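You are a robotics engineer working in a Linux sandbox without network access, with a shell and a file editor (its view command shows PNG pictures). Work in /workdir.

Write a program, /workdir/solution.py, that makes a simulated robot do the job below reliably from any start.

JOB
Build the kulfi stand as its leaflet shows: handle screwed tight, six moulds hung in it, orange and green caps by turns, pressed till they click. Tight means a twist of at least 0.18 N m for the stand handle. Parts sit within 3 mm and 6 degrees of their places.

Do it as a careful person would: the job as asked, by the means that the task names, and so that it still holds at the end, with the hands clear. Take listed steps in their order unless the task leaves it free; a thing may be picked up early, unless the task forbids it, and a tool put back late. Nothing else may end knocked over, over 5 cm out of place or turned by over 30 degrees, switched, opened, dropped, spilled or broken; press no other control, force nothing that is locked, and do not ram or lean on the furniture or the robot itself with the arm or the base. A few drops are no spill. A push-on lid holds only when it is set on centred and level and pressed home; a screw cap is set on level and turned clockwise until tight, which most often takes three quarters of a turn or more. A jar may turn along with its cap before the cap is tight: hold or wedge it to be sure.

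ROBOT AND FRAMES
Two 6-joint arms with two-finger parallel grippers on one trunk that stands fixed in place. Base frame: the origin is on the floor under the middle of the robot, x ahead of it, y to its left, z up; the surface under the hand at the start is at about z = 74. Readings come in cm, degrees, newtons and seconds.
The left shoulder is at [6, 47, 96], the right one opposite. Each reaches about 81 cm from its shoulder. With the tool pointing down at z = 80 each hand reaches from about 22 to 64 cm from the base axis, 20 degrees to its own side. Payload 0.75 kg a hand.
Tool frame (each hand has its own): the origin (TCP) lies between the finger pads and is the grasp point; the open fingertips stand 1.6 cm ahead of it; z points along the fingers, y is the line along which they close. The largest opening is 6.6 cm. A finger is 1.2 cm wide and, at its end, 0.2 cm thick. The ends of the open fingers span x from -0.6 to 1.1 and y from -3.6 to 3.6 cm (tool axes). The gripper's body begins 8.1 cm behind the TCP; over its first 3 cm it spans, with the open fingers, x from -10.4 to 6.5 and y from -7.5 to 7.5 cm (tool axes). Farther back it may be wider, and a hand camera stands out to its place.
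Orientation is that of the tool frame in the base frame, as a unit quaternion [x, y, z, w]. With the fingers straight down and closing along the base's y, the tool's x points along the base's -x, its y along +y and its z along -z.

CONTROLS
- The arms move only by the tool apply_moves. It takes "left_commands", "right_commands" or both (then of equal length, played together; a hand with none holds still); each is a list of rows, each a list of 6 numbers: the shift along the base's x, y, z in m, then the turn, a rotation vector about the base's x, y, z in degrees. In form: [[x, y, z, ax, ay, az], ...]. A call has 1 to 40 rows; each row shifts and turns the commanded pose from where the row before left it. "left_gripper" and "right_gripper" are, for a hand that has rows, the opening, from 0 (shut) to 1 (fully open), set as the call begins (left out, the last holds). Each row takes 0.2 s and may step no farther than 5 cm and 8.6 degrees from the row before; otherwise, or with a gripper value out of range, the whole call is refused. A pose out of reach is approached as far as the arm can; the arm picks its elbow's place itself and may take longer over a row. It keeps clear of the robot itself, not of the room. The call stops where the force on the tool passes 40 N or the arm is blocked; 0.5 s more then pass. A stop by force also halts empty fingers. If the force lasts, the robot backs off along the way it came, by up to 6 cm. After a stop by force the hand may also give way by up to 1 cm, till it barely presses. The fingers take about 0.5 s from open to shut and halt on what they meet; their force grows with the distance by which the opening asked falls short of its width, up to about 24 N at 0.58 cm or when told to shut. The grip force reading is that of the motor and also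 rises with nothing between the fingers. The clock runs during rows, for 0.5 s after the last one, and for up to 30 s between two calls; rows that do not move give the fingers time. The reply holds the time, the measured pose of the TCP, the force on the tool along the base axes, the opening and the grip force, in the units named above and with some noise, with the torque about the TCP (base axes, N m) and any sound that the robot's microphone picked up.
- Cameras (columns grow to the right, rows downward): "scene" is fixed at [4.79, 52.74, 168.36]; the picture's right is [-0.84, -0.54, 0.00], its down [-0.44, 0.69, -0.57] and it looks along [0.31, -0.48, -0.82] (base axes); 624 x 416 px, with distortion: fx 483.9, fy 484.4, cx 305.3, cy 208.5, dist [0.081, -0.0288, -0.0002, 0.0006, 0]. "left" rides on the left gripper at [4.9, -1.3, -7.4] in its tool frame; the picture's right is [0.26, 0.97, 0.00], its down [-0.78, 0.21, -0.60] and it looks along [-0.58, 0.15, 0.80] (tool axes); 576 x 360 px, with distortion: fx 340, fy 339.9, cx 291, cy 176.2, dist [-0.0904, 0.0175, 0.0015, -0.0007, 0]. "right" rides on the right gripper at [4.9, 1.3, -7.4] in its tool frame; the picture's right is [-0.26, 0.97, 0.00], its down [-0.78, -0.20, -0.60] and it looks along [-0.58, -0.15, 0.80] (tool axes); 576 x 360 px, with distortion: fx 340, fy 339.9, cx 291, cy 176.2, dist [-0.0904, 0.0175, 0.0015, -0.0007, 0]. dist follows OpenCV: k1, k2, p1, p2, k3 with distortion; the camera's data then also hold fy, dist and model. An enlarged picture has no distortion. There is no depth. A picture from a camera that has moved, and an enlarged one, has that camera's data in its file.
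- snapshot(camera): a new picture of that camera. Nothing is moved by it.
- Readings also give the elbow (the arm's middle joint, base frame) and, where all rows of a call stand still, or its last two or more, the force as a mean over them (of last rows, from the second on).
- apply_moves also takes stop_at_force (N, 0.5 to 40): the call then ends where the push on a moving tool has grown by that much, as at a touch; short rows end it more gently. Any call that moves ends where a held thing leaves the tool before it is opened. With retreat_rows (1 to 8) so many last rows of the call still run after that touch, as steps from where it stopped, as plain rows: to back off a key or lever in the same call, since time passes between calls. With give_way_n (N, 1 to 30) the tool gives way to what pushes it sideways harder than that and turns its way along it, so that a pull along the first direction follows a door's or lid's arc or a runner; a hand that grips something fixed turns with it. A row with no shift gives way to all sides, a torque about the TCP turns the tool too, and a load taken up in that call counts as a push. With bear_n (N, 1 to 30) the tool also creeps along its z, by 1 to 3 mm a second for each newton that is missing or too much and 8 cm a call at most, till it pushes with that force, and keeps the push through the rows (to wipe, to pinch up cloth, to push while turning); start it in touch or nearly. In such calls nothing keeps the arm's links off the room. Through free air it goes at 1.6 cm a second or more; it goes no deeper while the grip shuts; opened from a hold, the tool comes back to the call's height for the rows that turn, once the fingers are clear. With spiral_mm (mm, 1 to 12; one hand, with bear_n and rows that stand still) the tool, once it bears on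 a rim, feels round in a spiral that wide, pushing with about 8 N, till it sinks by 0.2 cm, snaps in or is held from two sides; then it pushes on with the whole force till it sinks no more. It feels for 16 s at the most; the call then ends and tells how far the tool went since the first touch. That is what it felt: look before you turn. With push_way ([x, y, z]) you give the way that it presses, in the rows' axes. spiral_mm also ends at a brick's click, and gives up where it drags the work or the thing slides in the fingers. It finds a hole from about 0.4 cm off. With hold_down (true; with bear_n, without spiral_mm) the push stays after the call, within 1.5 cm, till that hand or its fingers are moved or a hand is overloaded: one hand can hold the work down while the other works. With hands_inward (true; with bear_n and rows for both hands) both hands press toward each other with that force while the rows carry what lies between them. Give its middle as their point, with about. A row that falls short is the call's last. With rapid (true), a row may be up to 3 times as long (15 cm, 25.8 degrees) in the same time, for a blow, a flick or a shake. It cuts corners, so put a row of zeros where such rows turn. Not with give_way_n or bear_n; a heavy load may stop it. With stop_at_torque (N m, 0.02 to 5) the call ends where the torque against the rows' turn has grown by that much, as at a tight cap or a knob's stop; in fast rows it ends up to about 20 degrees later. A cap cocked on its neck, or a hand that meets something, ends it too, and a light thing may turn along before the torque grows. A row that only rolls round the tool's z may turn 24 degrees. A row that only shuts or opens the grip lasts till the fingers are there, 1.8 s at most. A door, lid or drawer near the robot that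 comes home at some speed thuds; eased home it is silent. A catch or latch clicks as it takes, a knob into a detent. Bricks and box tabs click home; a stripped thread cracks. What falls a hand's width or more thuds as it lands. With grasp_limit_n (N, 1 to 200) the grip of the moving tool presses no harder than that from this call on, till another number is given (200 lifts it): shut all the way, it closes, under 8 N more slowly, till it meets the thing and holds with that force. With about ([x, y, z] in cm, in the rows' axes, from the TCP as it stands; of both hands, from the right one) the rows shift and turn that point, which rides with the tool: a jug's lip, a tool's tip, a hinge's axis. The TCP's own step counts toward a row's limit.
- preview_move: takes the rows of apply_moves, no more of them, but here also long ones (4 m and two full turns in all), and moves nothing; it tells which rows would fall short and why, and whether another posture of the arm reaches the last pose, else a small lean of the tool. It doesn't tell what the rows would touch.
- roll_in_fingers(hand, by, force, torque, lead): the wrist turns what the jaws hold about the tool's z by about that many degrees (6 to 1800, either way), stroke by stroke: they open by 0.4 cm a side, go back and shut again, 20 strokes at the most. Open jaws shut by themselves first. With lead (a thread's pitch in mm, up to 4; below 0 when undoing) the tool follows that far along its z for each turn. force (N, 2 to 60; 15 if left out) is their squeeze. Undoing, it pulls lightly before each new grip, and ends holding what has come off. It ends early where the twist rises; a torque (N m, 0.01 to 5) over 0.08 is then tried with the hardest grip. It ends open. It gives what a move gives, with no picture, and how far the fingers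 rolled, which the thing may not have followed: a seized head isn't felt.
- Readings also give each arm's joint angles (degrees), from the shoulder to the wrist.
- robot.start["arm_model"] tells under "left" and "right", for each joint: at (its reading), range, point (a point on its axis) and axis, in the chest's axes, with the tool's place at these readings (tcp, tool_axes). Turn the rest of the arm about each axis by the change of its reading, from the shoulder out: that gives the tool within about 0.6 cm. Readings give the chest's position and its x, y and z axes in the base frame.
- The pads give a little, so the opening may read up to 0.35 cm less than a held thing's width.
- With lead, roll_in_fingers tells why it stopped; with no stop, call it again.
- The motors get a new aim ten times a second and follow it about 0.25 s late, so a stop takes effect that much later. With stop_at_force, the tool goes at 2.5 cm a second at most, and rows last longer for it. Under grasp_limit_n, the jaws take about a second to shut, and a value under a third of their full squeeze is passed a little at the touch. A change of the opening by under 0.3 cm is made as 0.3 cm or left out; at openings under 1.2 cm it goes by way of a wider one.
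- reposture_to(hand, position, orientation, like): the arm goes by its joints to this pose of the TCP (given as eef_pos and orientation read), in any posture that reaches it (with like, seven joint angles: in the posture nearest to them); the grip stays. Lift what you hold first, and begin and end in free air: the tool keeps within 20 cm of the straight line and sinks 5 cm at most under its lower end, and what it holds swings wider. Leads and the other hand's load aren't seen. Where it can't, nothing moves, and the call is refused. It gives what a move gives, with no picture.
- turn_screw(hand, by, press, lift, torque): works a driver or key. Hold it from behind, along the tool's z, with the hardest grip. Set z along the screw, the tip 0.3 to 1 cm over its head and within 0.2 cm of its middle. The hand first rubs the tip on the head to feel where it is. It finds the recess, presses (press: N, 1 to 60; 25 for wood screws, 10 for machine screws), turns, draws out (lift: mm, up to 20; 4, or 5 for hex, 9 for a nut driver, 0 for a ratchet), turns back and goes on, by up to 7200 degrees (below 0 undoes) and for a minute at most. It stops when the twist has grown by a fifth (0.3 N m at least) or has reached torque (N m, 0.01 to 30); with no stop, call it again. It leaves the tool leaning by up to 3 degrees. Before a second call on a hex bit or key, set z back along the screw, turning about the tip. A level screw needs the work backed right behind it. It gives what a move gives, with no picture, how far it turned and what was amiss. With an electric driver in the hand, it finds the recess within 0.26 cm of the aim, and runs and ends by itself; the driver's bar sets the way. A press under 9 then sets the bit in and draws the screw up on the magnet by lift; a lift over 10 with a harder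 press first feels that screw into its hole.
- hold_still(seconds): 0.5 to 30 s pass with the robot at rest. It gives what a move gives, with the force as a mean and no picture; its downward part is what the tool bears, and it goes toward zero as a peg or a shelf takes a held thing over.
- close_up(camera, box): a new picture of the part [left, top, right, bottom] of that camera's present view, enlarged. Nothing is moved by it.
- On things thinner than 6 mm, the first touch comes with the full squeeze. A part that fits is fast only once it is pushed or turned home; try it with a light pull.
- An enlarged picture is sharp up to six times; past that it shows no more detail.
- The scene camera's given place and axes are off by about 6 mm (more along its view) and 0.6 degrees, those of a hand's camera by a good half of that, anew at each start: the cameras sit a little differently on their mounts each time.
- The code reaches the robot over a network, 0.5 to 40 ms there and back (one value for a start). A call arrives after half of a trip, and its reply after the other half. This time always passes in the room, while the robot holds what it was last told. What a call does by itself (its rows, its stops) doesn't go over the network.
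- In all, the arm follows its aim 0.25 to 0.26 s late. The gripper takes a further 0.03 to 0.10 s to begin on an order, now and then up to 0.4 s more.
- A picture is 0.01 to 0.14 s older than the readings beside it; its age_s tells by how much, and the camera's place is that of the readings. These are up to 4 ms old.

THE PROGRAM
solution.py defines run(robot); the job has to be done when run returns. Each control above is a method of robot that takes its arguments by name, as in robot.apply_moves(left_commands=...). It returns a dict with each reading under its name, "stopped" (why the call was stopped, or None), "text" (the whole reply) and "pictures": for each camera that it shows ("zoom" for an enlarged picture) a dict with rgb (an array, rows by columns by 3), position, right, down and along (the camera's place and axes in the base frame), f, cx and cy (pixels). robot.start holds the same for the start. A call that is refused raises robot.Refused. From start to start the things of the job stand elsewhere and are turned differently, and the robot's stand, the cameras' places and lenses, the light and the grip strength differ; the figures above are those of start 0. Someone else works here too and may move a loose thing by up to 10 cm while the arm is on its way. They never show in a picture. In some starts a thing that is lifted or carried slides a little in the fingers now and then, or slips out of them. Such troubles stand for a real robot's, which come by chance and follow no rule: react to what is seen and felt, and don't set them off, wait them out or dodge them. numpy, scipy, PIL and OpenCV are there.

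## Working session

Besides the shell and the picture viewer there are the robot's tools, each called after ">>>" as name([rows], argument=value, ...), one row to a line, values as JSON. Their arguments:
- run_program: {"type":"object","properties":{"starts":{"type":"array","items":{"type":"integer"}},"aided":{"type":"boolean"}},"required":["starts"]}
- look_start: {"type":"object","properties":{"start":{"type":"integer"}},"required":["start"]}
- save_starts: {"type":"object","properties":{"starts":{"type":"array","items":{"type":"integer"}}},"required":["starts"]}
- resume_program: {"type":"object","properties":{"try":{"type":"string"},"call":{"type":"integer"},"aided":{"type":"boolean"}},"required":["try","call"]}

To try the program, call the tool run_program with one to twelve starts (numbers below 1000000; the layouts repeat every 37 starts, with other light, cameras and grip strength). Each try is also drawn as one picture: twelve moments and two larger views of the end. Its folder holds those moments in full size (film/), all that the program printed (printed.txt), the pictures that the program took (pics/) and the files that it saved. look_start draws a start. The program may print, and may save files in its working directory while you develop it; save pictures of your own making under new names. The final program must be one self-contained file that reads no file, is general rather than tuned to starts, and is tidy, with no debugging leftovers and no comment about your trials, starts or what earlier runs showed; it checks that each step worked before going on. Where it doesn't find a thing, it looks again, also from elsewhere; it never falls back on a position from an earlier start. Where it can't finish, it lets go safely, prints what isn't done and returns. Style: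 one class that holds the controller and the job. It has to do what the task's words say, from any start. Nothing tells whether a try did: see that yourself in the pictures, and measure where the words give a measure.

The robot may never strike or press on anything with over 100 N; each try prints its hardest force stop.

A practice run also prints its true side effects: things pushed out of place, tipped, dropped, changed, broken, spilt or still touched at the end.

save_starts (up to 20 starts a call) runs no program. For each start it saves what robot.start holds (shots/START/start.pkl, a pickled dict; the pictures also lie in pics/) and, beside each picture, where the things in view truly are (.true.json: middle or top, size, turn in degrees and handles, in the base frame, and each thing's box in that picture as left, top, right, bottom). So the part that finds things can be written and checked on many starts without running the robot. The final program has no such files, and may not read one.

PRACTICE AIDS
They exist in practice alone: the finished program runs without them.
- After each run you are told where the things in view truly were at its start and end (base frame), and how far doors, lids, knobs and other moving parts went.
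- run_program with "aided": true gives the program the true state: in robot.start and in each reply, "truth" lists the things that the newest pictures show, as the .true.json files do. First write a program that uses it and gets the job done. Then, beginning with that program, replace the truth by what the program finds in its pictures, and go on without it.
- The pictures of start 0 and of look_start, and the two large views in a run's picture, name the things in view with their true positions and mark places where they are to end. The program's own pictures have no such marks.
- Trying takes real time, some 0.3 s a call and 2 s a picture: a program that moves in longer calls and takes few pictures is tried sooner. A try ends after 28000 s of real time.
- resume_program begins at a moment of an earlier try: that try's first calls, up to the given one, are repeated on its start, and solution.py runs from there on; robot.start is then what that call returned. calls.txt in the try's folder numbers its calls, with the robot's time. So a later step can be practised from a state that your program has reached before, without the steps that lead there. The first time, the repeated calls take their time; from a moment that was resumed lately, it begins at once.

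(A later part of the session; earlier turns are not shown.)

```bash
cd /workdir && cat src/00* src/10_geometry.py src/20_shapes.py
```

```text
"""Builds the kulfi stand with two arms and their hand cameras.

The arms first calibrate themselves from overlapping pictures of the table. Every part is then
found by matching its outline in several pictures, and looked at again before it is taken, in the
hand, and once it is in place. Lengths are in cm and angles in degrees, in the calibrated base frame.
"""
from functools import lru_cache, partial
from itertools import islice, product
from types import SimpleNamespace as Record

import cv2
import numpy as np
from scipy import ndimage
from scipy.sparse import coo_matrix
from scipy.sparse.csgraph import connected_components, dijkstra
from scipy.spatial import ConvexHull, KDTree
from scipy.spatial.transform import Rotation

# ---------------------------------------------------------------- geometry

X, Y, UP = np.eye(3)


def unit(v):
    v = np.asarray(v, float)
    return v / np.maximum(np.linalg.norm(v, axis=-1, keepdims=True), 1e-12)


def length(v):
    return np.linalg.norm(v, axis=-1)


def turn(vector):
    """Rotation matrix of a rotation vector."""
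    return Rotation.from_rotvec(np.array(vector, float), degrees=True).as_matrix()


def turn_of(matrix):
    """Rotation vector of a rotation matrix."""
    return Rotation.from_matrix(matrix).as_rotvec(degrees=True)


def turns_between(frames):
    """Rotation vectors that lead from each frame to the next."""
    return turn_of(frames[1:] @ np.swapaxes(frames[:-1], 1, 2))


def spin(axis, angle):
    """Rotation matrices about the coordinate axis 0, 1 or 2."""
    angle = np.radians(angle)
    i, j = (axis + 1) % 3, (axis + 2) % 3
    matrix = np.zeros(np.shape(angle) + (3, 3))
    matrix[..., axis, axis] = 1
    matrix[..., i, i] = matrix[..., j, j] = np.cos(angle)
    matrix[..., j, i], matrix[..., i, j] = np.sin(angle), -np.sin(angle)
    return matrix


def angle_between(a, b):
    return np.degrees(np.arctan2(length(np.cross(a, b)), (a * b).sum(-1)))


def swing(a, b):
    """The shortest rotation that takes direction a to direction b."""
    return turn(unit(np.cross(a, b)) * angle_between(a, b))


def frame_along(axis):
    """A frame whose z is the given axis."""
    return swing(UP, axis) if axis[2] > -0.999 else swing(-UP, axis) @ spin(0, 180)


def bearing(v):
    return np.degrees(np.arctan2(v[..., 1], v[..., 0]))


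def heading(angle):
    return spin(2, angle)[..., 0]


def box(xs, ys, zs):
    return np.array(list(product(xs, ys, zs)), float)


def hull(points):
    """A convex body: its corners, and its faces as rows (normal, offset)."""
    shell = ConvexHull(points)
    return Record(corners=shell.points[shell.vertices], faces=np.unique(shell.equations.round(4), axis=0))


def placed(body, origin, frame):
    normals = body.faces[:, :3] @ frame.T
    return Record(corners=body.corners @ frame.T + origin, faces=np.c_[normals, body.faces[:, 3] - normals @ origin])


def distance_to(body, points):
    """Signed distance of points from a convex body; near its corners it reads short."""
    return (body.faces[:, :3] @ points.T + body.faces[:, 3:]).max(0)


def skin_of_bodies(bodies):
    """Points that fill convex bodies coarsely."""
    shares = np.array([0, 0.25, 0.5])[:, None, None, None]
    return np.concatenate([(shares * b.corners[:, None] + (1 - shares) * b.corners).reshape(-1, 3) for b in bodies])


def hidden(points, eye, bodies, margin=0.0):
    """Which points lie behind or in one of the bodies, seen from the eye."""
    covered = np.zeros(len(points), bool)
    for body in bodies:
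        near = (body.faces[:, :3] @ eye + body.faces[:, 3] - margin)[:, None]
        far = body.faces[:, :3] @ points.T + body.faces[:, 3:] - margin
        if ((near[:, 0] > 0) & (far.min(1, initial=1) > 0)).any():
            continue
        crossing = near / np.where(near == far, 1e-9, near - far)
        enter = np.where(far <= near, crossing, 0).max(0, initial=0)
        leave = np.where(far > near, crossing, 1).min(0, initial=1)
        covered |= enter < leave
    return covered


def circle(centre, axis, radius, count):
    """Points on a circle, and its tangents there."""
    frame = frame_along(axis)
    angles = np.arange(count) * 360 / count
    return centre + radius * heading(angles) @ frame.T, heading(angles + 90) @ frame.T


def segment(start, end, step):
    """Points on a straight line, and its tangents there."""
    count = max(2, int(length(end - start) / step))
    share = (np.arange(count)[:, None] + 0.5) / count
    return start + share * (end - start), np.tile(unit(end - start), (count, 1))


def joined(curves):
    return tuple(np.concatenate(column) for column in zip(*curves))


# ---------------------------------------------------------------- the robot

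UPPER_ARM, FOREARM, HAND = np.hypot(30, 6), 30.0, 20.0
ELBOW_OFFSET = np.degrees(np.arctan2(6, 30))
JOINT_LOW = np.array([-60, -66, 18, -120, 14, -170.0])    # clear of limits, full stretch and a straight wrist
JOINT_HIGH = np.array([120, 69.3, 168, 120, 122, 170.0])
HOME = np.array([-5.0, -25, 100, 0, 100, 0])
FULL_GAP = 6.6
PLATFORM = hull(box((-20, 17), (-65, 65), (70, 82)))
FOREARM_BODY = hull(box((-4, 4), (-4, 4), (-3, FOREARM + 3)))
FINGER_SECTIONS = ((1.6, -0.2, 0.85, 0.25), (0, -0.75, 1.15, 0.95), (-2.5, -1.85, 1.9, 2.25),
                   (-5, -2.7, 2.8, 2.7), (-6, -2.8, 2.8, 3.1), (-7.8, -2.4, 2.4, 3.0))    # z, x from, x to, thickness
CALIBRATION_SPREAD = np.r_[1, 2, 2, 4, 4, 4, [1] * 3, [0.4] * 6]    # joint zeros, shoulder, camera shift and turn


def shoulder(side):
    return np.array([6, -47.0 * side, 96])


def forward(side, q):
    """TCP, tool frame, elbow and wrist at joint angles q; side is -1 for the left arm and 1 for the right."""
    q = np.moveaxis(np.asarray(q, float), -1, 0)
    base = spin(2, side * q[0])
    elbow = shoulder(side) + UPPER_ARM * (base @ spin(1, q[1] + ELBOW_OFFSET))[..., 2]
    forearm = base @ spin(1, q[1] + q[2])
    wrist = elbow + FOREARM * forearm[..., 2]
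    frame = forearm @ spin(2, side * q[3]) @ spin(1, q[4]) @ spin(2, side * q[5])
    return wrist + HAND * frame[..., 2], frame, elbow, wrist


def inverse(side, tcp, frame):
    """Joint angles for tool poses; a pose out of reach comes out with a straight elbow."""
    wrist = tcp - HAND * frame[..., 2] - shoulder(side)
    reach = length(wrist)
    slope = angle_between(wrist, UP)

    def corner(near, far):
        return np.degrees(np.arccos(np.clip((near ** 2 + reach ** 2 - far ** 2) / (2 * near * reach), -1, 1)))

    upper, lower = slope - corner(UPPER_ARM, FOREARM), slope + corner(FOREARM, UPPER_ARM)
    rest = np.swapaxes(spin(2, bearing(wrist)) @ spin(1, lower), -1, -2) @ frame
    return np.stack([side * bearing(wrist), upper - ELBOW_OFFSET, lower - upper + ELBOW_OFFSET,
                     side * bearing(rest[..., 2]), angle_between(rest[..., 2], UP),
                     side * bearing(rest[..., 2, :] * [-1, 1, 0])], -1)


def joint_room(q):
    """Degrees left to the nearest joint limit."""
    return np.minimum(q - JOINT_LOW, JOINT_HIGH - q).min(-1)


def joint_play(q, weight=0.0):
    """The edges of the band in which each joint's reading trails its command, with a weight in the hand."""
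    tcp, _, elbow, wrist = forward(1, q)
    lever = length((0.75 * wrist + 0.25 * tcp - shoulder(1))[:2])
    torques = weight / 100 * np.array([0, length((tcp - shoulder(1))[:2]), length((tcp - elbow)[:2]), 0, 0, 0])
    middle = np.array([0, 0.034 * lever - 0.25, 0.42, 0, 0, 0]) + [0, 0.35, 0.22, 0, 0, 0] * torques
    half = np.array([0.15, 0.3 + 0.015 * lever, 0.35, 0.2, 0.22, 0.2]) + 0.1 * np.maximum(torques, 0)
    return middle + [-half, half]


def lens_place(side):
    return np.array([4.9, 1.3 * side, -7.4])


@lru_cache(None)
def gripper(side, gap_mm):
    """The gripper as convex bodies in the tool frame, the two fingers first."""
    half = gap_mm / 20
    fingers = [[(x, way * y, z) for z, left, right, thickness in FINGER_SECTIONS
                for x in (left, right) for y in (half, half + thickness)] for way in (1, -1)]
    rail = box((-2.2, 2.2), (-7.6, 7.6), (-8, -10.5))
    camera = box((2, 6.5), (1.3 * side - 2, 1.3 * side + 2), (-7.9, -11))
    bracket = np.r_[box((-10.6, -6), (-3.2, 3.2), (-8.3, -13)), box((-12, -2), (-3.2, 3.2), (-11, -15))]
    wrist = box((-3.2, 3.2), (-3.8, 3.8), (-10, -23))
    return [hull(points) for points in (*fingers, rail, camera, bracket, wrist)]


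def base_room(side, q):
    """How far the hand stays from the robot's platform and from the arm's own column."""
    tcp, frame = forward(side, q)[:2]
    points = np.concatenate([body.corners for body in gripper(side, 50)]) @ frame.T + tcp
    platform = np.maximum(points[:, 0] - 19, points[:, 2] - 83.7)
    column = np.maximum(length((points - shoulder(side))[:, :2]) - 12, points[:, 2] - 102)
    return min(platform.min(), column.min())


def aimed_camera(side, target, distance, azimuth, lean, roll, rise=0.2):
    """Tool pose whose camera sees the target from a distance, leaning from straight down towards an azimuth."""
    ray = unit(np.array([-0.58, -0.15 * side, 0.8]) + rise * np.array([0.78, 0.2 * side, 0.6]))
    frame = spin(2, azimuth) @ spin(1, -np.asarray(lean)) @ spin(2, roll) @ spin(1, 180) @ swing(ray, UP)
    return target - frame @ ray * np.asarray(distance)[..., None] - frame @ lens_place(side), frame


# ---------------------------------------------------------------- the things of the job

TABLE, BOARD_TOP, RACK_TOP = 74.0, 74.8, 80.8
BOARD = (17.0, 12.5)                                      # half length and half width
RACK_ENDS, RACK_HALF_WIDTH = (-7.5, 16.5), 8.0            # in the mould board's frame
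RACK_HOLES = box((-3.5, 4.5, 12.5), (-4, 4), (0,))
PEGS = box((-12.5,), (-4.5, 4.5), (0.5, 1.0, 1.5))[:, None] + 0.35 * heading(90.0 * np.arange(4))
DISC_HOLES = 6.2 * heading(60.0 * np.arange(6))
DISC_PLATE, HOLE_RADIUS = 0.38, 1.88


def turned_shape(profile, rings=(), recess=None, holes=(), colour=None, tinted=()):
    """A solid of revolution. Profile and rings are (radius, height); a recess is (radius, height, mouth radius)."""
    profile = np.array(profile, float)
    slices = [(a, b) for a, b in zip(profile, profile[1:]) if b[1] > a[1]]
    bodies = [hull(np.concatenate([circle((z + lip) * UP, UP, r, 12)[0] for r, z in ends for lip in (-0.005, 0.005)]))
              for ends in slices]
    rim = np.r_[[(0.1, profile[0, 1])], profile, [(0.1, profile[-1, 1])]]
    stations = np.concatenate([np.linspace(a, b, int(length(b - a) / 0.9) + 1, endpoint=False)
                               for a, b in zip(rim, rim[1:])] + [rim[-1:]])
    skin = np.concatenate([circle(z * UP, UP, r, int(2 * np.pi * r / 0.7) + 1)[0] for r, z in stations])
    return Record(profile=profile, slices=slices, rings=list(rings), recess=recess, holes=holes, wires=(),
                  bodies=bodies, skin=skin, height=profile[-1, 1], colour=colour, tinted=np.array(tinted, float))


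def flat_shape(outlines, holes=(), bodies=()):
    """A thing known by closed outlines and holes in level planes."""
    wires = [(a, b) for corners in outlines for a, b in zip(corners, np.roll(corners, 1, 0))]
    skin = [box(*(np.linspace(low, high, int((high - low) / 0.9) + 1) for low, high in zip(b.min(0), b.max(0))))
            for b in bodies]
    return Record(profile=(), slices=(), rings=[], recess=None, holes=holes, wires=wires, height=0.0, colour=None,
                  bodies=[hull(b) for b in bodies], skin=np.concatenate(skin + [np.zeros((0, 3))]))


def rectangle(xs, ys, z):
    return box(xs, ys, (z,))[[0, 1, 3, 2]]


def rack_shape():
    top, xs, w = RACK_TOP - BOARD_TOP, RACK_ENDS, RACK_HALF_WIDTH
    walls = [box(xs, (way * (w - 0.8), way * w), (0, top)) for way in (1, -1)]
    outlines = [rectangle((-BOARD[0], BOARD[0]), (-BOARD[1], BOARD[1]), 0), rectangle(xs, (-w, w), top)]
    return flat_shape(outlines, [(hole + top * UP, HOLE_RADIUS) for hole in RACK_HOLES],
                      walls + [box(xs, (-w, w), (top - 0.4, top))])


def cap_shape(colour):
    return turned_shape([(2.4, 0), (2.4, 1.6)], colour=colour, tinted=circle(1.6 * UP, UP, 1.4, 6)[0])


SHAPES = {
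    'foot': turned_shape([(7.6, 0), (7.6, 0.45), (1, 0.8), (1, 1.2), (0.4, 1.2), (0.4, 10), (0.25, 10.2)]),
    'sleeve': turned_shape([(1, 0), (1, 5.8)], rings=[(0.5, 0), (0.5, 5.8)], colour='black',
                           tinted=np.outer(np.linspace(0.6, 5.2, 6), UP)),
    'disc': turned_shape([(8.8, 0), (8.8, DISC_PLATE), (1.2, DISC_PLATE), (1.2, 2)], rings=[(0.44, 2)],
                         holes=[(hole + DISC_PLATE * UP, HOLE_RADIUS) for hole in DISC_HOLES]),
    'handle': turned_shape([(1.08, 0), (1.08, 1.4), (0.78, 1.4), (0.78, 5.8), (1.46, 6.45), (1.46, 8), (1.08, 8.4)],
                           rings=[(0.5, 0)], colour='black', tinted=np.outer(np.linspace(0.6, 7.8, 8), UP)),
    'mould': turned_shape([(0.8, 0), (1.86, 5.3), (2.1, 5.6), (2.1, 8.0), (2.03, 8.6)], rings=[(1.85, 8.6)],
                          recess=(1.78, 8.0, 1.85), colour='steel', tinted=np.outer(np.linspace(1.5, 7.5, 7), UP)),
    'orange cap': cap_shape('orange'),
    'green cap': cap_shape('green'),
    'cap board': flat_shape([rectangle((-BOARD[0], BOARD[0]), (-BOARD[1], BOARD[1]), 0)]),
    'rack': rack_shape(),
    'table edge': flat_shape([np.array([-20 * Y, 20 * Y])]),
}
GRIPS = {    # ways to hold a thing: height of the grasp on it, depth of the grasp in the fingers, cost
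    'foot': [(6.5, 0.5, 0), (8.5, 0.5, 0.3)],
    'sleeve': [(4.9, 0.6, 0), (5.0, 1.0, 0.3), (3.4, 0.9, 0.8)],
    'disc': [(1.45, 0.8, 0)],
    'handle': [(7.15, 0.6, 0), (7.15, 1.1, 0.8), (4.6, 0.9, 0.5), (2.8, 0.9, 1.5)],
    'mould': [(7.3, 0.6, 0), (7.7, 0.9, 0.3), (6.2, 1.0, 1.0)],
    'orange cap': [(0.95, 0.9, 0)],
    'green cap': [(0.95, 0.9, 0)],
}
LAST_GRIPS = {    # for a thing that lies in a tight corner
    'sleeve': [(2.9, 1.1, 2), (4.2, 1.2, 2), (5.5, 1.1, 2)],
    'handle': [(0.6, 0.9, 3), (3.7, 1.1, 2), (5.2, 1.1, 2), (7.8, 1.1, 2)],
    'mould': [(1.3, 1.0, 4), (2.8, 1.0, 3), (4.4, 1.0, 2), (7.0, 1.3, 2), (8.2, 1.2, 2)],
}
BACK = np.array([0, 2, 4.5, 7.5])    # distances from a grasp on the open hand's way in and out


def thing(kind, origin, frame, **more):
    return Record(kind=kind, shape=SHAPES[kind], origin=np.array(origin, float), frame=frame, **more)


def resting_frame(axis):
    """The frame with that z whose y is level."""
    return spin(2, bearing(axis)) @ spin(1, angle_between(axis, UP))


def point_on(part, height):
    return part.origin + height * part.frame[:, 2]


def middle_of(part):
    return point_on(part, part.shape.height / 2)


def top_of(part):
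    return point_on(part, part.shape.height)


def tilt_of(part):
    return angle_between(part.frame[:, 2], UP)


def bodies_of(parts):
    return [placed(body, part.origin, part.frame) for part in parts for body in part.shape.bodies]


def skin_of(part):
    return part.shape.skin @ part.frame.T + part.origin


def hold_of(kind, height, depth, lean, across=0.25):
    """A thing's pose in the tool frame: gripped at a height on its axis, with the tool leaning from that axis."""
    frame = spin(1, 180 - lean).T
    return thing(kind, np.array([across, 0, depth]) - height * frame[:, 2], frame)


def width_of(hold):
    """How wide a thing is where the pads meet it."""
    radii, heights = hold.shape.profile.T
    return 2 * np.interp((np.array([0.25, 0, 0.8]) - hold.origin) @ hold.frame[:, 2], heights, radii)


@lru_cache(None)
def holds_for(kind, awkward=False):
    """The ways to hold a kind of thing in which the gripper clears it, each with a cost."""
    holds = [(hold_of(kind, height, depth, lean), cost + 0.012 * abs(lean) + 0.1 * (lean % 10))
             for height, depth, cost in GRIPS[kind] + LAST_GRIPS.get(kind, []) * awkward for lean in range(-135, 136, 5)]
    return [(hold, cost) for hold, cost in holds
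            if min(distance_to(body, skin_of(hold) + back * UP).min()
                   for body in gripper(1, round(10 * width_of(hold)) + 7) for back in BACK) > 0.03]


def carried(hold, tcp, frame):
    """Where a held thing is."""
    return thing(hold.kind, tcp + frame @ hold.origin, frame @ hold.frame)


def seen_from(part, tcp, frame):
    """A thing's pose in a tool's frame."""
    return thing(part.kind, (part.origin - tcp) @ frame, frame.T @ part.frame)


def tool_for(hold, origin, frame):
    """The tool poses that put a held thing at given poses."""
    tool = frame @ hold.frame.T
    return origin - tool @ hold.origin, tool


def self_hidden(shape, points, eye):
    """Which points of a solid of revolution the solid itself hides; all in its own frame."""
    covered = np.zeros(len(points), bool)
    sight = eye - points
    sight[:, 2] += 1e-9
    for (r0, z0), (r1, z1) in shape.slices:
        ends = (np.array([[z0 + 0.01], [z1 - 0.01]]) - points[:, 2]) / sight[:, 2]
        first, last = np.maximum(ends.min(0), 0), np.minimum(ends.max(0), 1)
        slope = (r1 - r0) / (z1 - z0)
        radius, growth = r0 - 0.01 + slope * (points[:, 2] - z0), slope * sight[:, 2]
        a = (sight[:, :2] ** 2).sum(1) - growth ** 2
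        b = (sight[:, :2] * points[:, :2]).sum(1) - radius * growth
        c = (points[:, :2] ** 2).sum(1) - radius ** 2
        t = np.array([first, last, np.clip(-b / np.maximum(a, 1e-9), first, last)])
        covered |= (first < last) & ((a * t * t + 2 * b * t + c).min(0) < 0)
    return covered


@lru_cache(None)
def fixed_edges(kind, step):
    shape = SHAPES[kind]
    rings = [(z * UP, r) for r, z in [*shape.profile, *shape.rings]] + list(shape.holes)
    return joined([circle(centre, UP, r, int(max(8, 2 * np.pi * r / step))) for centre, r in rings]
                  + [segment(a, b, step) for a, b in shape.wires])


def outline(part, eye, step):
    """Points and tangents of the part's edges and contours that face the eye."""
    shape, eye = part.shape, (eye - part.origin) @ part.frame
    curves = [fixed_edges(part.kind, step)]
    towards = unit(eye * [1, 1, 0])
    for (r0, z0), (r1, z1) in shape.slices:
        cosine = (r0 + (r1 - r0) / (z1 - z0) * (eye[2] - z0)) / max(length(eye[:2]), 1e-6)
        if z1 - z0 > step and abs(cosine) < 1:
            for way in (1, -1):
                out = cosine * towards + way * np.sqrt(1 - cosine ** 2) * np.array([-towards[1], towards[0], 0])
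                curves.append(segment(z0 * UP + r0 * out, z1 * UP + r1 * out, step))
    points, tangents = joined(curves)
    seen = ~(self_hidden(shape, points, eye) if shape.slices else hidden(points, eye, shape.bodies, -0.05))
    points, tangents = points[seen], tangents[seen]
    if shape.recess and eye[2] > shape.height:
        radius, z, mouth = shape.recess
        ring, along = circle(z * UP, UP, radius, int(2 * np.pi * radius / step))
        seen = length((ring + (eye - ring) * (shape.height - z) / (eye[2] - z))[:, :2]) < mouth - 0.1
        points, tangents = np.r_[points, ring[seen]], np.r_[tangents, along[seen]]
    return points @ part.frame.T + part.origin, tangents @ part.frame.T


def joint_outline(parts, eye, step):
    """The outline of parts that hide each other."""
    curves = []
    for part in parts:
        points, tangents = outline(part, eye, step)
        seen = ~hidden(points, eye, bodies_of(other for other in parts if other is not part), -0.03)
        curves.append((points[seen], tangents[seen]))
    return joined(curves)


def rest_poses(kind):
    """The ways a thing may rest: (height of its middle, tilt, bearings to try)."""
    ground, half = (TABLE + BOARD_TOP) / 2, SHAPES[kind].height / 2
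    around = np.arange(0, 360, 12)
    return {'foot': [(TABLE + half, 0, [0])],
            'disc': [(BOARD_TOP + half, 0, np.arange(0, 60, 5))],
            'sleeve': [(ground + half, 0, [0]), (ground + 1, 90, np.arange(0, 180, 12))],
            'handle': [(ground + half, 0, [0]), (ground + 1.45, 89, around)],
            'mould': [(TABLE + half, 0, [0]), (BOARD_TOP + 0.2 + half, 0, [0]), (ground + 1.6, 82, around)],
            'cap board': [(BOARD_TOP, 0, np.arange(-20, 21, 2))],
            'table edge': [(TABLE, 0, np.arange(-10, 11, 1))],
            'rack': [(BOARD_TOP, 0, np.arange(-20, 21, 2))]}.get(kind, [(ground + 0.2 + half, 0, [0])])

cat: 'src/00*': No such file or directory
```

```bash
cd /workdir && cat src/30_pictures.py src/40_finding.py
```

```text
# ---------------------------------------------------------------- pictures

def project(view, points):
    local = (points - view.eye) @ view.frame
    depth = np.maximum(local[..., 2], 0.3)
    x, y = local[..., 0] / depth, local[..., 1] / depth
    k1, k2, p1, p2, _ = view.distortion
    r = np.minimum(x * x + y * y, 2)
    gain = 1 + k1 * r + k2 * r * r
    return view.centre + view.focal * np.stack([x * gain + 2 * p1 * x * y + p2 * (r + 2 * x * x),
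                                                y * gain + 2 * p2 * x * y + p1 * (r + 2 * y * y)], -1)


def camera_rays(view, pixels):
    """Directions of pixels in the camera's own frame."""
    matrix = np.array([[view.focal[0], 0, view.centre[0]], [0, view.focal[1], view.centre[1]], [0, 0, 1]])
    flat = cv2.undistortPoints(np.array(pixels, float).reshape(-1, 1, 2), matrix, view.distortion)[:, 0]
    return unit(np.c_[flat, np.ones(len(flat))])


def in_picture(view, pixels, border=3):
    rows, columns = view.rgb.shape[:2]
    return ((pixels > border) & (pixels < np.array([columns, rows]) - 1 - border)).all(-1)


def sample(image, pixels):
    pixels = np.asarray(pixels, np.float32)
    return cv2.remap(image, pixels[..., 0], pixels[..., 1], cv2.INTER_LINEAR, borderMode=cv2.BORDER_REPLICATE)


def lab_of(view):
    return cv2.GaussianBlur(cv2.cvtColor(view.rgb.astype(np.float32) / 255, cv2.COLOR_RGB2Lab), (0, 0), 0.7)


def robot_mask(view):
    """1 where the picture is free of the robot itself."""
    rows, columns = view.rgb.shape[:2]
    grid = np.stack(np.meshgrid(np.arange(2, columns, 4), np.arange(2, rows, 4)), -1)
    far = view.eye + 70 * camera_rays(view, grid) @ view.frame.T
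    free = ~hidden(far, view.eye, view.robot, 0.15).reshape(grid.shape[:2])
    free = cv2.erode(free.astype(np.uint8), np.ones((3, 3)))
    return cv2.resize(free, (columns, rows), interpolation=cv2.INTER_NEAREST)


def keypoints(view):
    """Rays, descriptors and weights of a picture's SIFT features."""
    finder = cv2.SIFT_create(1500, contrastThreshold=0.01, enable_precise_upscale=True)
    found, codes = finder.detectAndCompute(cv2.cvtColor(view.rgb, cv2.COLOR_RGB2GRAY), robot_mask(view))
    if len(found) < 2:
        return np.tile(UP, (2, 1)), np.zeros((2, 128), np.float32), np.zeros(2)
    sizes = np.array([point.size for point in found])
    return (camera_rays(view, [point.pt for point in found]), np.sqrt(codes / codes.sum(1, keepdims=True)),
            1 / (1 + (sizes / 6) ** 2))


def feature_tracks(features):
    """Features seen in three pictures or more: for each sighting its picture, track, ray and weight."""
    first = np.cumsum([0] + [len(rays) for rays, _, _ in features])
    links = [np.zeros((0, 2), int)]
    for i in range(len(features)):
        for j in range(i):
            likeness = features[i][1] @ features[j][1].T
            a, b = np.arange(len(likeness)), likeness.argmax(1)
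            second, best = np.partition(likeness, -2, axis=1)[:, -2:].T
            clear = (likeness.argmax(0)[b] == a) & (1 - best < 0.6 * (1 - second))
            if clear.sum() < 15:
                continue
            a, b = a[clear], b[clear]
            here, there = features[i][0][a], features[j][0][b]
            _, agree = cv2.findEssentialMat(here[:, :2] / here[:, 2:], there[:, :2] / there[:, 2:], np.eye(3),
                                            cv2.RANSAC, 0.999, 1 / 340)
            if agree is not None and agree.sum() >= 12:
                links.append(np.c_[a + first[i], b + first[j]][agree.ravel() > 0])
    links = np.concatenate(links)
    _, track = connected_components(coo_matrix((np.ones(len(links)), links.T), (first[-1],) * 2), directed=False)
    picture = np.repeat(np.arange(len(features)), np.diff(first))
    sightings = np.bincount(track)
    pictures = np.bincount(np.unique(track * len(features) + picture) // len(features))
    keep = ((sightings >= 3) & (pictures == sightings))[track]
    return (picture[keep], np.unique(track[keep], return_inverse=True)[1],
            np.concatenate([f[0] for f in features])[keep], np.concatenate([f[2] for f in features])[keep])


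def triangulate(eyes, rays, track, weight):
    """The point of each track, and each sighting's miss in pixels and its range."""
    across = (np.eye(3) - rays[:, :, None] * rays[:, None, :]) * weight[:, None, None]
    normal = np.stack([np.bincount(track, term) for term in across.reshape(-1, 9).T], 1).reshape(-1, 3, 3)
    pull = np.stack([np.bincount(track, term) for term in np.einsum('nij,nj->in', across, eyes)], 1)
    points = np.linalg.solve(normal + 1e-10 * np.eye(3), pull[..., None])[..., 0]
    sight = points[track] - eyes
    return points, (unit(sight) - rays) * 340, length(sight)


def camera_pose(side, errors, q, eye, frame):
    """Where a camera truly is that reads as (eye, frame), given its arm's errors."""
    read_tcp, read_tool = forward(side, q)[:2]
    tcp, tool = forward(side, q + errors[:6])[:2]
    return (tcp + errors[6:9] + tool @ (read_tool.T @ (eye - read_tcp) + errors[9:12]),
            tool @ turn(errors[12:]) @ read_tool.T @ frame)


def bundle_adjust(views, errors):
    """Both arms' errors (2 x 15) that make the pictures agree, their covariance, and the well-seen points."""
    picture, track, rays, trust = feature_tracks([view.features for view in views])
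    spread = np.tile(CALIBRATION_SPREAD, 2)

    def solve(guess, weight):
        poses = [camera_pose(v.side, guess.reshape(2, -1)[int(v.side > 0)], v.q, *v.read_pose) for v in views]
        eyes, frames = (np.array(column)[picture] for column in zip(*poses))
        return triangulate(eyes, np.einsum('nij,nj->ni', frames, rays), track, weight)

    errors, weight, ranges = errors.ravel(), trust, np.full(len(track), 40.0)
    for tolerance in (20, 8, 3, 1.5, 1, 0.7, 0.6, 0.6):
        for _ in range(3):
            _, miss, ranges = solve(errors, weight / ranges ** 2)
            ranges = np.clip(ranges, 10, 300)
            weight = trust / (1 + (length(miss) / tolerance) ** 2)
        points, miss, _ = solve(errors, weight / ranges ** 2)
        scale = np.sqrt(weight)[:, None] / tolerance
        slopes = np.stack([((solve(errors + nudge, weight / ranges ** 2)[1] - miss) * scale).ravel() / 0.01
                           for nudge in 0.01 * np.eye(len(errors))], 1)
        covariance = np.linalg.inv(slopes.T @ slopes + np.diag(spread ** -2))
        errors = errors - covariance @ (slopes.T @ (miss * scale).ravel() + errors / spread ** 2)
    good = length(miss) < 0.8
    frames = np.array([view.read_pose[1] for view in views])[picture]
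    sight = np.einsum('nij,nj->ni', frames, rays) * good[:, None]
    count = np.bincount(track, good)
    parallax = 1 - length(np.stack([np.bincount(track, s) for s in sight.T], 1)) / np.maximum(count, 1)
    return errors.reshape(2, -1), covariance, points[(count >= 3) & (parallax > 0.005)]


# ---------------------------------------------------------------- finding and measuring things

COLOURS = ('black', 'orange', 'green', 'steel')
DIRECTIONS = 8
SEEN = 1 << 16    # a map holds SEEN where the view is free, plus the strength of what it shows


def colour_shares(rgb):
    """How much pixels have each of the COLOURS, from 0 to 1."""
    red, green, blue = np.moveaxis(rgb.astype(np.float32) + 1, -1, 0)
    black = np.minimum((135 - rgb.max(-1).astype(np.float32)) / 35, (0.62 - (red - blue) / red) / 0.12)
    orange = np.minimum(np.minimum(((red - blue) / red - 0.62) / 0.08, (red - 140) / 40), (red / green - 1.1) / 0.1)
    steel = np.minimum((0.5 - (red - blue) / red) / 0.12, (red - 90) / 40)
    return np.clip([black, orange, (green / np.maximum(red, blue) - 1.05) / 0.15, steel], 0, 1)


def shows_colour(part):
    """An upright mould only mirrors the table."""
    return part.shape.colour and (part.kind != 'mould' or tilt_of(part) > 45)


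def ground_maps(view, low, size, cell, level, blur):
    """Edge strength by direction, and colours, of a picture laid onto a level plane."""
    xs, ys = (low[i] + cell * np.arange(size[i]) for i in range(2))
    grid = np.stack([*np.meshgrid(xs, ys, indexing='ij'), np.full(size, level)], -1)
    pixels = project(view, grid)
    if not hasattr(view, 'free'):
        view.free = robot_mask(view)
    free = in_picture(view, pixels) & (sample(view.free, pixels) > 0) & ((grid - view.eye) @ view.frame[:, 2] > 3)
    footprint = cell * view.focal[0] / length(grid.mean((0, 1)) - view.eye)
    rgb = sample(cv2.GaussianBlur(view.rgb, (0, 0), max(0.6, 0.45 * footprint)), pixels)
    lab = cv2.cvtColor(rgb.astype(np.float32) / 255, cv2.COLOR_RGB2Lab)
    dx, dy = (cv2.Sobel(lab, -1, *order, scale=1 / 8) for order in ((0, 1), (1, 0)))
    xx, xy, yy = (dx * dx).sum(-1), (dx * dy).sum(-1), (dy * dy).sum(-1)
    layers = []
    for angle in np.arange(DIRECTIONS) * 2 * np.pi / DIRECTIONS:
        along = (xx + yy + (xx - yy) * np.cos(angle)) / 2 + xy * np.sin(angle)
        edge = np.maximum(xx + yy - 4 * along, 0).astype(np.float32)
        edge = edge / (edge + 2.0 ** 2)
        edge = cv2.GaussianBlur(edge, (0, 0), blur / cell)
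        layers.append(0.5 + (edge - 0.8 * cv2.blur(edge, (int(2.5 / cell) | 1,) * 2)) / 2)
    layers += list(0.35 + 0.5 * colour_shares(rgb))
    return (np.array(layers) * 255 + SEEN).astype(np.int32) * free


def search(kinds, centre, radius, views, step=0.5, rise=0.0):
    """The best-matching rest poses of each kind within a square around the centre: (score, part), best first."""
    cell, level = 0.4 * step, TABLE + 3 + rise
    offsets = np.arange(-radius, radius + step / 2, step)
    shapes = [SHAPES[kind] for kind in kinds]
    reach = radius + 7 + max(BOARD[0] if shape.wires else shape.profile[:, 0].max() for shape in shapes)
    low, count = np.asarray(centre[:2]) - reach, int(2 * reach / cell)
    trials = []
    for kind in kinds:
        for height, tilt, bearings in rest_poses(kind):
            for frame in spin(2, np.array(bearings, float)) @ spin(1, tilt):
                origin = np.array([*centre[:2], height + rise]) - frame[:, 2] * SHAPES[kind].height / 2
                trials.append(thing(kind, origin, frame))
    strength, seen, asked = np.zeros((3, len(trials), len(offsets), len(offsets)), np.float32)
    for view in views:
        maps = ground_maps(view, low, (count, count), cell, level, 0.3 * step).ravel()
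        for index, trial in enumerate(trials):
            points, tangents = outline(trial, view.eye, 1.5 if trial.shape.wires else 0.6)
            sight = points - view.eye
            flat = tangents - sight * (tangents[:, 2:] / sight[:, 2:])
            layer = np.round(bearing(flat) * DIRECTIONS / 180).astype(int) % DIRECTIONS
            if shows_colour(trial):
                tinted = np.tile(trial.shape.tinted, (3, 1)) @ trial.frame.T + trial.origin
                sight = np.r_[sight, tinted - view.eye]
                layer = np.r_[layer, [DIRECTIONS + COLOURS.index(trial.shape.colour)] * len(tinted)]
            scale = (level - view.eye[2]) / np.minimum(sight[:, 2:], -1)
            i, j = (np.clip((view.eye[k] + scale * (sight[:, k:k + 1] + offsets) - low[k]) / cell + 0.5, 0,
                            count - 1).astype(np.int32) for k in range(2))
            total = maps.take(((layer[:, None].astype(np.int32) * count + i) * count)[:, :, None] + j[:, None]).sum(0)
            strength[index] += total % SEEN / 127.5 - total // SEEN
            seen[index] += total // SEEN
            asked[index] += len(layer)
    score = strength / (seen + 0.3 * asked / len(views) + 0.1 * asked)
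    found = []
    for kind in kinds:
        chosen = [index for index, trial in enumerate(trials) if trial.kind == kind]
        for upright in (True, False):
            group = np.array([index for index in chosen if (tilt_of(trials[index]) < 1) == upright], int)
            if not len(group):
                continue
            best = score[group].max(0)
            for i, j in np.argwhere(best == ndimage.maximum_filter(best, int(2.5 / step) | 1)):
                trial = trials[group[score[group, i, j].argmax()]]
                found.append((best[i, j], thing(kind, trial.origin + [offsets[i], offsets[j], 0], trial.frame)))
    return sorted(found, key=lambda entry: -entry[0])


def edge_profiles(part, riders, view, blockers, reach):
    """Across each visible edge of the part, the picture's contrast every half pixel, and how the edge moves there.

    The slopes are pixels per cm of shift and per degree of turn about the part's middle.
    """
    scale = view.focal[0] / length(middle_of(part) - view.eye)
    size = max(part.shape.height, np.ptp(fixed_edges(part.kind, 1.0)[0][:, 0]))
    group = [part] + [carried(rider, part.origin, part.frame) for rider in riders]
    points, tangents = joint_outline(group, view.eye, round(float(np.clip(5 / scale, size / 45, 1.0)), 1))
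    pixels = project(view, points)
    keep = in_picture(view, pixels, 5) & ((points - view.eye) @ view.frame[:, 2] > 2)
    keep[keep] = ~hidden(points[keep], view.eye, view.robot, 0.08)
    keep[keep] = ~hidden(points[keep], view.eye, blockers, -0.03)
    if keep.sum() < 3:
        return None
    points, tangents, pixels = points[keep], tangents[keep], pixels[keep]
    along = unit(project(view, points + 0.01 * tangents) - pixels)
    across = along[:, ::-1] * [-1, 1]
    span = int(2 * (reach * scale + 4))
    line = pixels[:, None] + np.arange(-span - 1, span + 2)[:, None] / 2 * across[:, None]
    if not hasattr(view, 'lab'):
        view.lab = lab_of(view)
    strips = [sample(view.lab, line + shift * along[:, None]) for shift in (-1.5, 0, 1.5)]
    colours = sum(strips) / 3
    contrast = length(colours[:, 2:] - colours[:, :-2])
    slant = length(strips[2] - strips[0])[:, 1:-1] / 3
    shifts = np.stack([((project(view, points + 0.01 * axis) - pixels) * across).sum(1) / 0.01 for axis in np.eye(3)], 1)
    return Record(contrast=contrast, clean=np.maximum(contrast - 1.5 * slant, 0), span=span, scale=scale,
                  slopes=np.c_[shifts, np.cross(points - middle_of(part), shifts) * np.pi / 180], across=across)


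def nearest_edges(profile, width):
    """For each profile, the offset in pixels of the edge that fits best within about the width, and its weight."""
    contrast, offsets = profile.contrast, np.arange(1 - profile.span, profile.span) / 2
    peak = (contrast[:, 1:-1] >= contrast[:, 2:]) & (contrast[:, 1:-1] > contrast[:, :-2])
    merit = peak * np.sqrt(profile.clean[:, 1:-1]) * np.exp(-0.5 * (offsets / width) ** 2)
    row, best = np.arange(len(merit)), merit.argmax(1)
    a, b, c = (contrast[row, best + k] for k in range(3))
    offset = offsets[best] + 0.25 * np.clip((a - c) / np.minimum(a - 2 * b + c, -1e-6), -1, 1)
    return offset, np.clip((profile.clean[row, best + 1] - 0.7) / 1.5, 0, 1) * (merit.max(1) > 0)


def nudged(part, change):
    """The part shifted by change[:3] and turned about its middle by change[3:]."""
    rotation, middle = turn(change[3:]), middle_of(part)
    return thing(part.kind, middle + change[:3] + rotation @ (part.origin - middle), rotation @ part.frame)


def fit(guess, views, spread, blockers=(), riders=()):
    """The pose near the guess whose outline, with that of the riders given in its frame, matches the views best.

    The columns of spread are the guess's independent uncertainties (shift, turn). The result's support is the
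    share of its visible outline that lies on an edge, its evidence that outline's count of points, and its doubt
    the uncertainty of its middle.
    """
    part, moved = nudged(guess, np.zeros(6)), np.zeros(spread.shape[1])
    extent = length(fixed_edges(part.kind, 1.0)[0] - UP * part.shape.height / 2).max()
    wander = max(length(spread[:3].T).max(), np.radians(length(spread[3:].T).max()) * extent / 2)
    chance = np.random.default_rng(0)
    for stage in (1, 0.5, 0, 0, 0):
        profiles = [p for view in views if (p := edge_profiles(part, riders, view, blockers, 3 * wander * stage + 0.1))]
        if not profiles:
            return thing(part.kind, guess.origin, guess.frame, support=0.0, evidence=0, doubt=np.inf)
        slopes = np.concatenate([p.slopes for p in profiles]) @ spread
        if stage:
            moved = moved + best_change(profiles, slopes, moved, stage, wander, chance)
        else:
            change, covariance, matched = refined_change(profiles, slopes, moved)
            moved = moved + change
        part = nudged(guess, spread @ moved)
    doubt = np.sqrt(np.linalg.eigvalsh(spread[:3] @ covariance @ spread[:3].T)[-1])
    return thing(part.kind, part.origin, part.frame, support=matched.mean(), evidence=len(matched), doubt=doubt)


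def best_change(profiles, slopes, moved, stage, wander, chance):
    """A coarse fit: tries ever closer sets of pose changes against the blurred edge profiles."""
    best = np.zeros((1, len(moved)))
    spans = np.concatenate([np.full(len(p.clean), p.span) for p in profiles])
    starts = np.cumsum(2 * spans + 1) - spans - 1
    for width in stage * np.array([1.2, 0.7, 0.4, 0.2, 0.1]):
        table = []
        for p in profiles:
            edge = p.clean ** 2 / (p.clean ** 2 + 1.5 ** 2) * (0.6 + 0.4 * p.clean / (p.clean + 6))
            edge = edge * (p.contrast >= 0.9 * ndimage.maximum_filter1d(p.contrast, 5, axis=1))
            sigma = max(1.5, 0.4 * width * wander * p.scale)
            table.append(ndimage.gaussian_filter1d(edge, sigma, axis=1).ravel() * sigma ** 0.7)
        tries = np.r_[best, (best[:, None] + width * chance.normal(size=(len(best), 600 // len(best), len(moved))))
                      .reshape(-1, len(moved))]
        cells = np.clip(np.rint(2 * tries @ slopes.T).astype(int), -spans, spans) + starts
        merit = np.concatenate(table)[cells].mean(1) * (1 - 0.008 * ((tries + moved) ** 2).sum(1))
        best = tries[np.argsort(-merit)[:10]]
    return best[0]


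def refined_change(profiles, slopes, moved):
    """A least-squares step to the nearest edges, in which each picture may be off by its calibration."""
    offsets, weights = joined([nearest_edges(p, max(1.5, 0.06 * p.scale)) for p in profiles])
    tolerance = np.concatenate([np.full(len(p.clean), max(0.7, 0.03 * p.scale)) for p in profiles])
    slack = np.zeros((len(slopes), 2 * len(profiles)))
    first = 0
    for k, p in enumerate(profiles):
        slack[first:first + len(p.across), 2 * k:2 * k + 2] = p.across * max(0.25, 0.03 * p.scale)
        first += len(p.across)
    slopes = np.c_[slopes, slack]
    change, prior = np.zeros(slopes.shape[1]), np.r_[moved, np.zeros(slack.shape[1])]
    for _ in range(5):
        miss = (offsets - slopes @ change) / tolerance
        weight = 0.5 * weights / (1 + miss ** 2) / tolerance ** 2
        covariance = np.linalg.inv(slopes.T @ (slopes * weight[:, None]) + np.eye(len(change)))
        change = covariance @ (slopes.T @ (weight * offsets) - prior)
    count = len(moved)
    return change[:count], covariance[:count, :count], weights * np.exp(-0.25 * miss ** 2)


def loose_spread(part, shift=0.35):
    """Uncertainty of a thing found in a rest pose."""
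    if tilt_of(part) > 45:
        level = unit(np.cross(UP, part.frame[:, 2]))
        return np.c_[np.diag([shift, shift, 0.4, 0, 0, 0])[:, :3], np.r_[0, 0, 0, 6 * UP], np.r_[0, 0, 0, 7 * level]]
    lean = 6 if part.kind.endswith(' cap') else 0.1 if part.shape.wires else 1
    yaw = 1 if part.shape.wires else 2.5 if part.kind == 'disc' else 0.01
    return np.diag([shift, shift, 0.4, lean, lean, yaw])


def tint_of(part, views, blockers=()):
    """How well the part has its kind's colour in the views, from 0 to 1."""
    if not shows_colour(part):
        return 1.0
    points, shares = part.shape.tinted @ part.frame.T + part.origin, []
    for view in views:
        pixels = project(view, points)
        seen = in_picture(view, pixels) & ~hidden(points + unit(view.eye - points), view.eye, [*view.robot, *blockers])
        shares += list(colour_shares(sample(view.rgb, pixels[None])[0])[COLOURS.index(part.shape.colour)][seen])
    return float(np.mean(shares)) if shares else 0.0


def views_of(point, views, count):
    """The views that show a place best, as far as they do at all."""
    probes = point + np.r_[[np.zeros(3)], 5 * heading(60.0 * np.arange(6))]
    merits = [(in_picture(view, project(view, probes)) & ((probes - view.eye) @ view.frame[:, 2] > 3)
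               & ~hidden(probes, view.eye, view.robot)).mean() * unit(view.eye - point)[2]
              / np.sqrt(length(view.eye - point)) for view in views]
    return [views[index] for index in np.argsort(merits)[::-1][:count] if merits[index] > 0]
```

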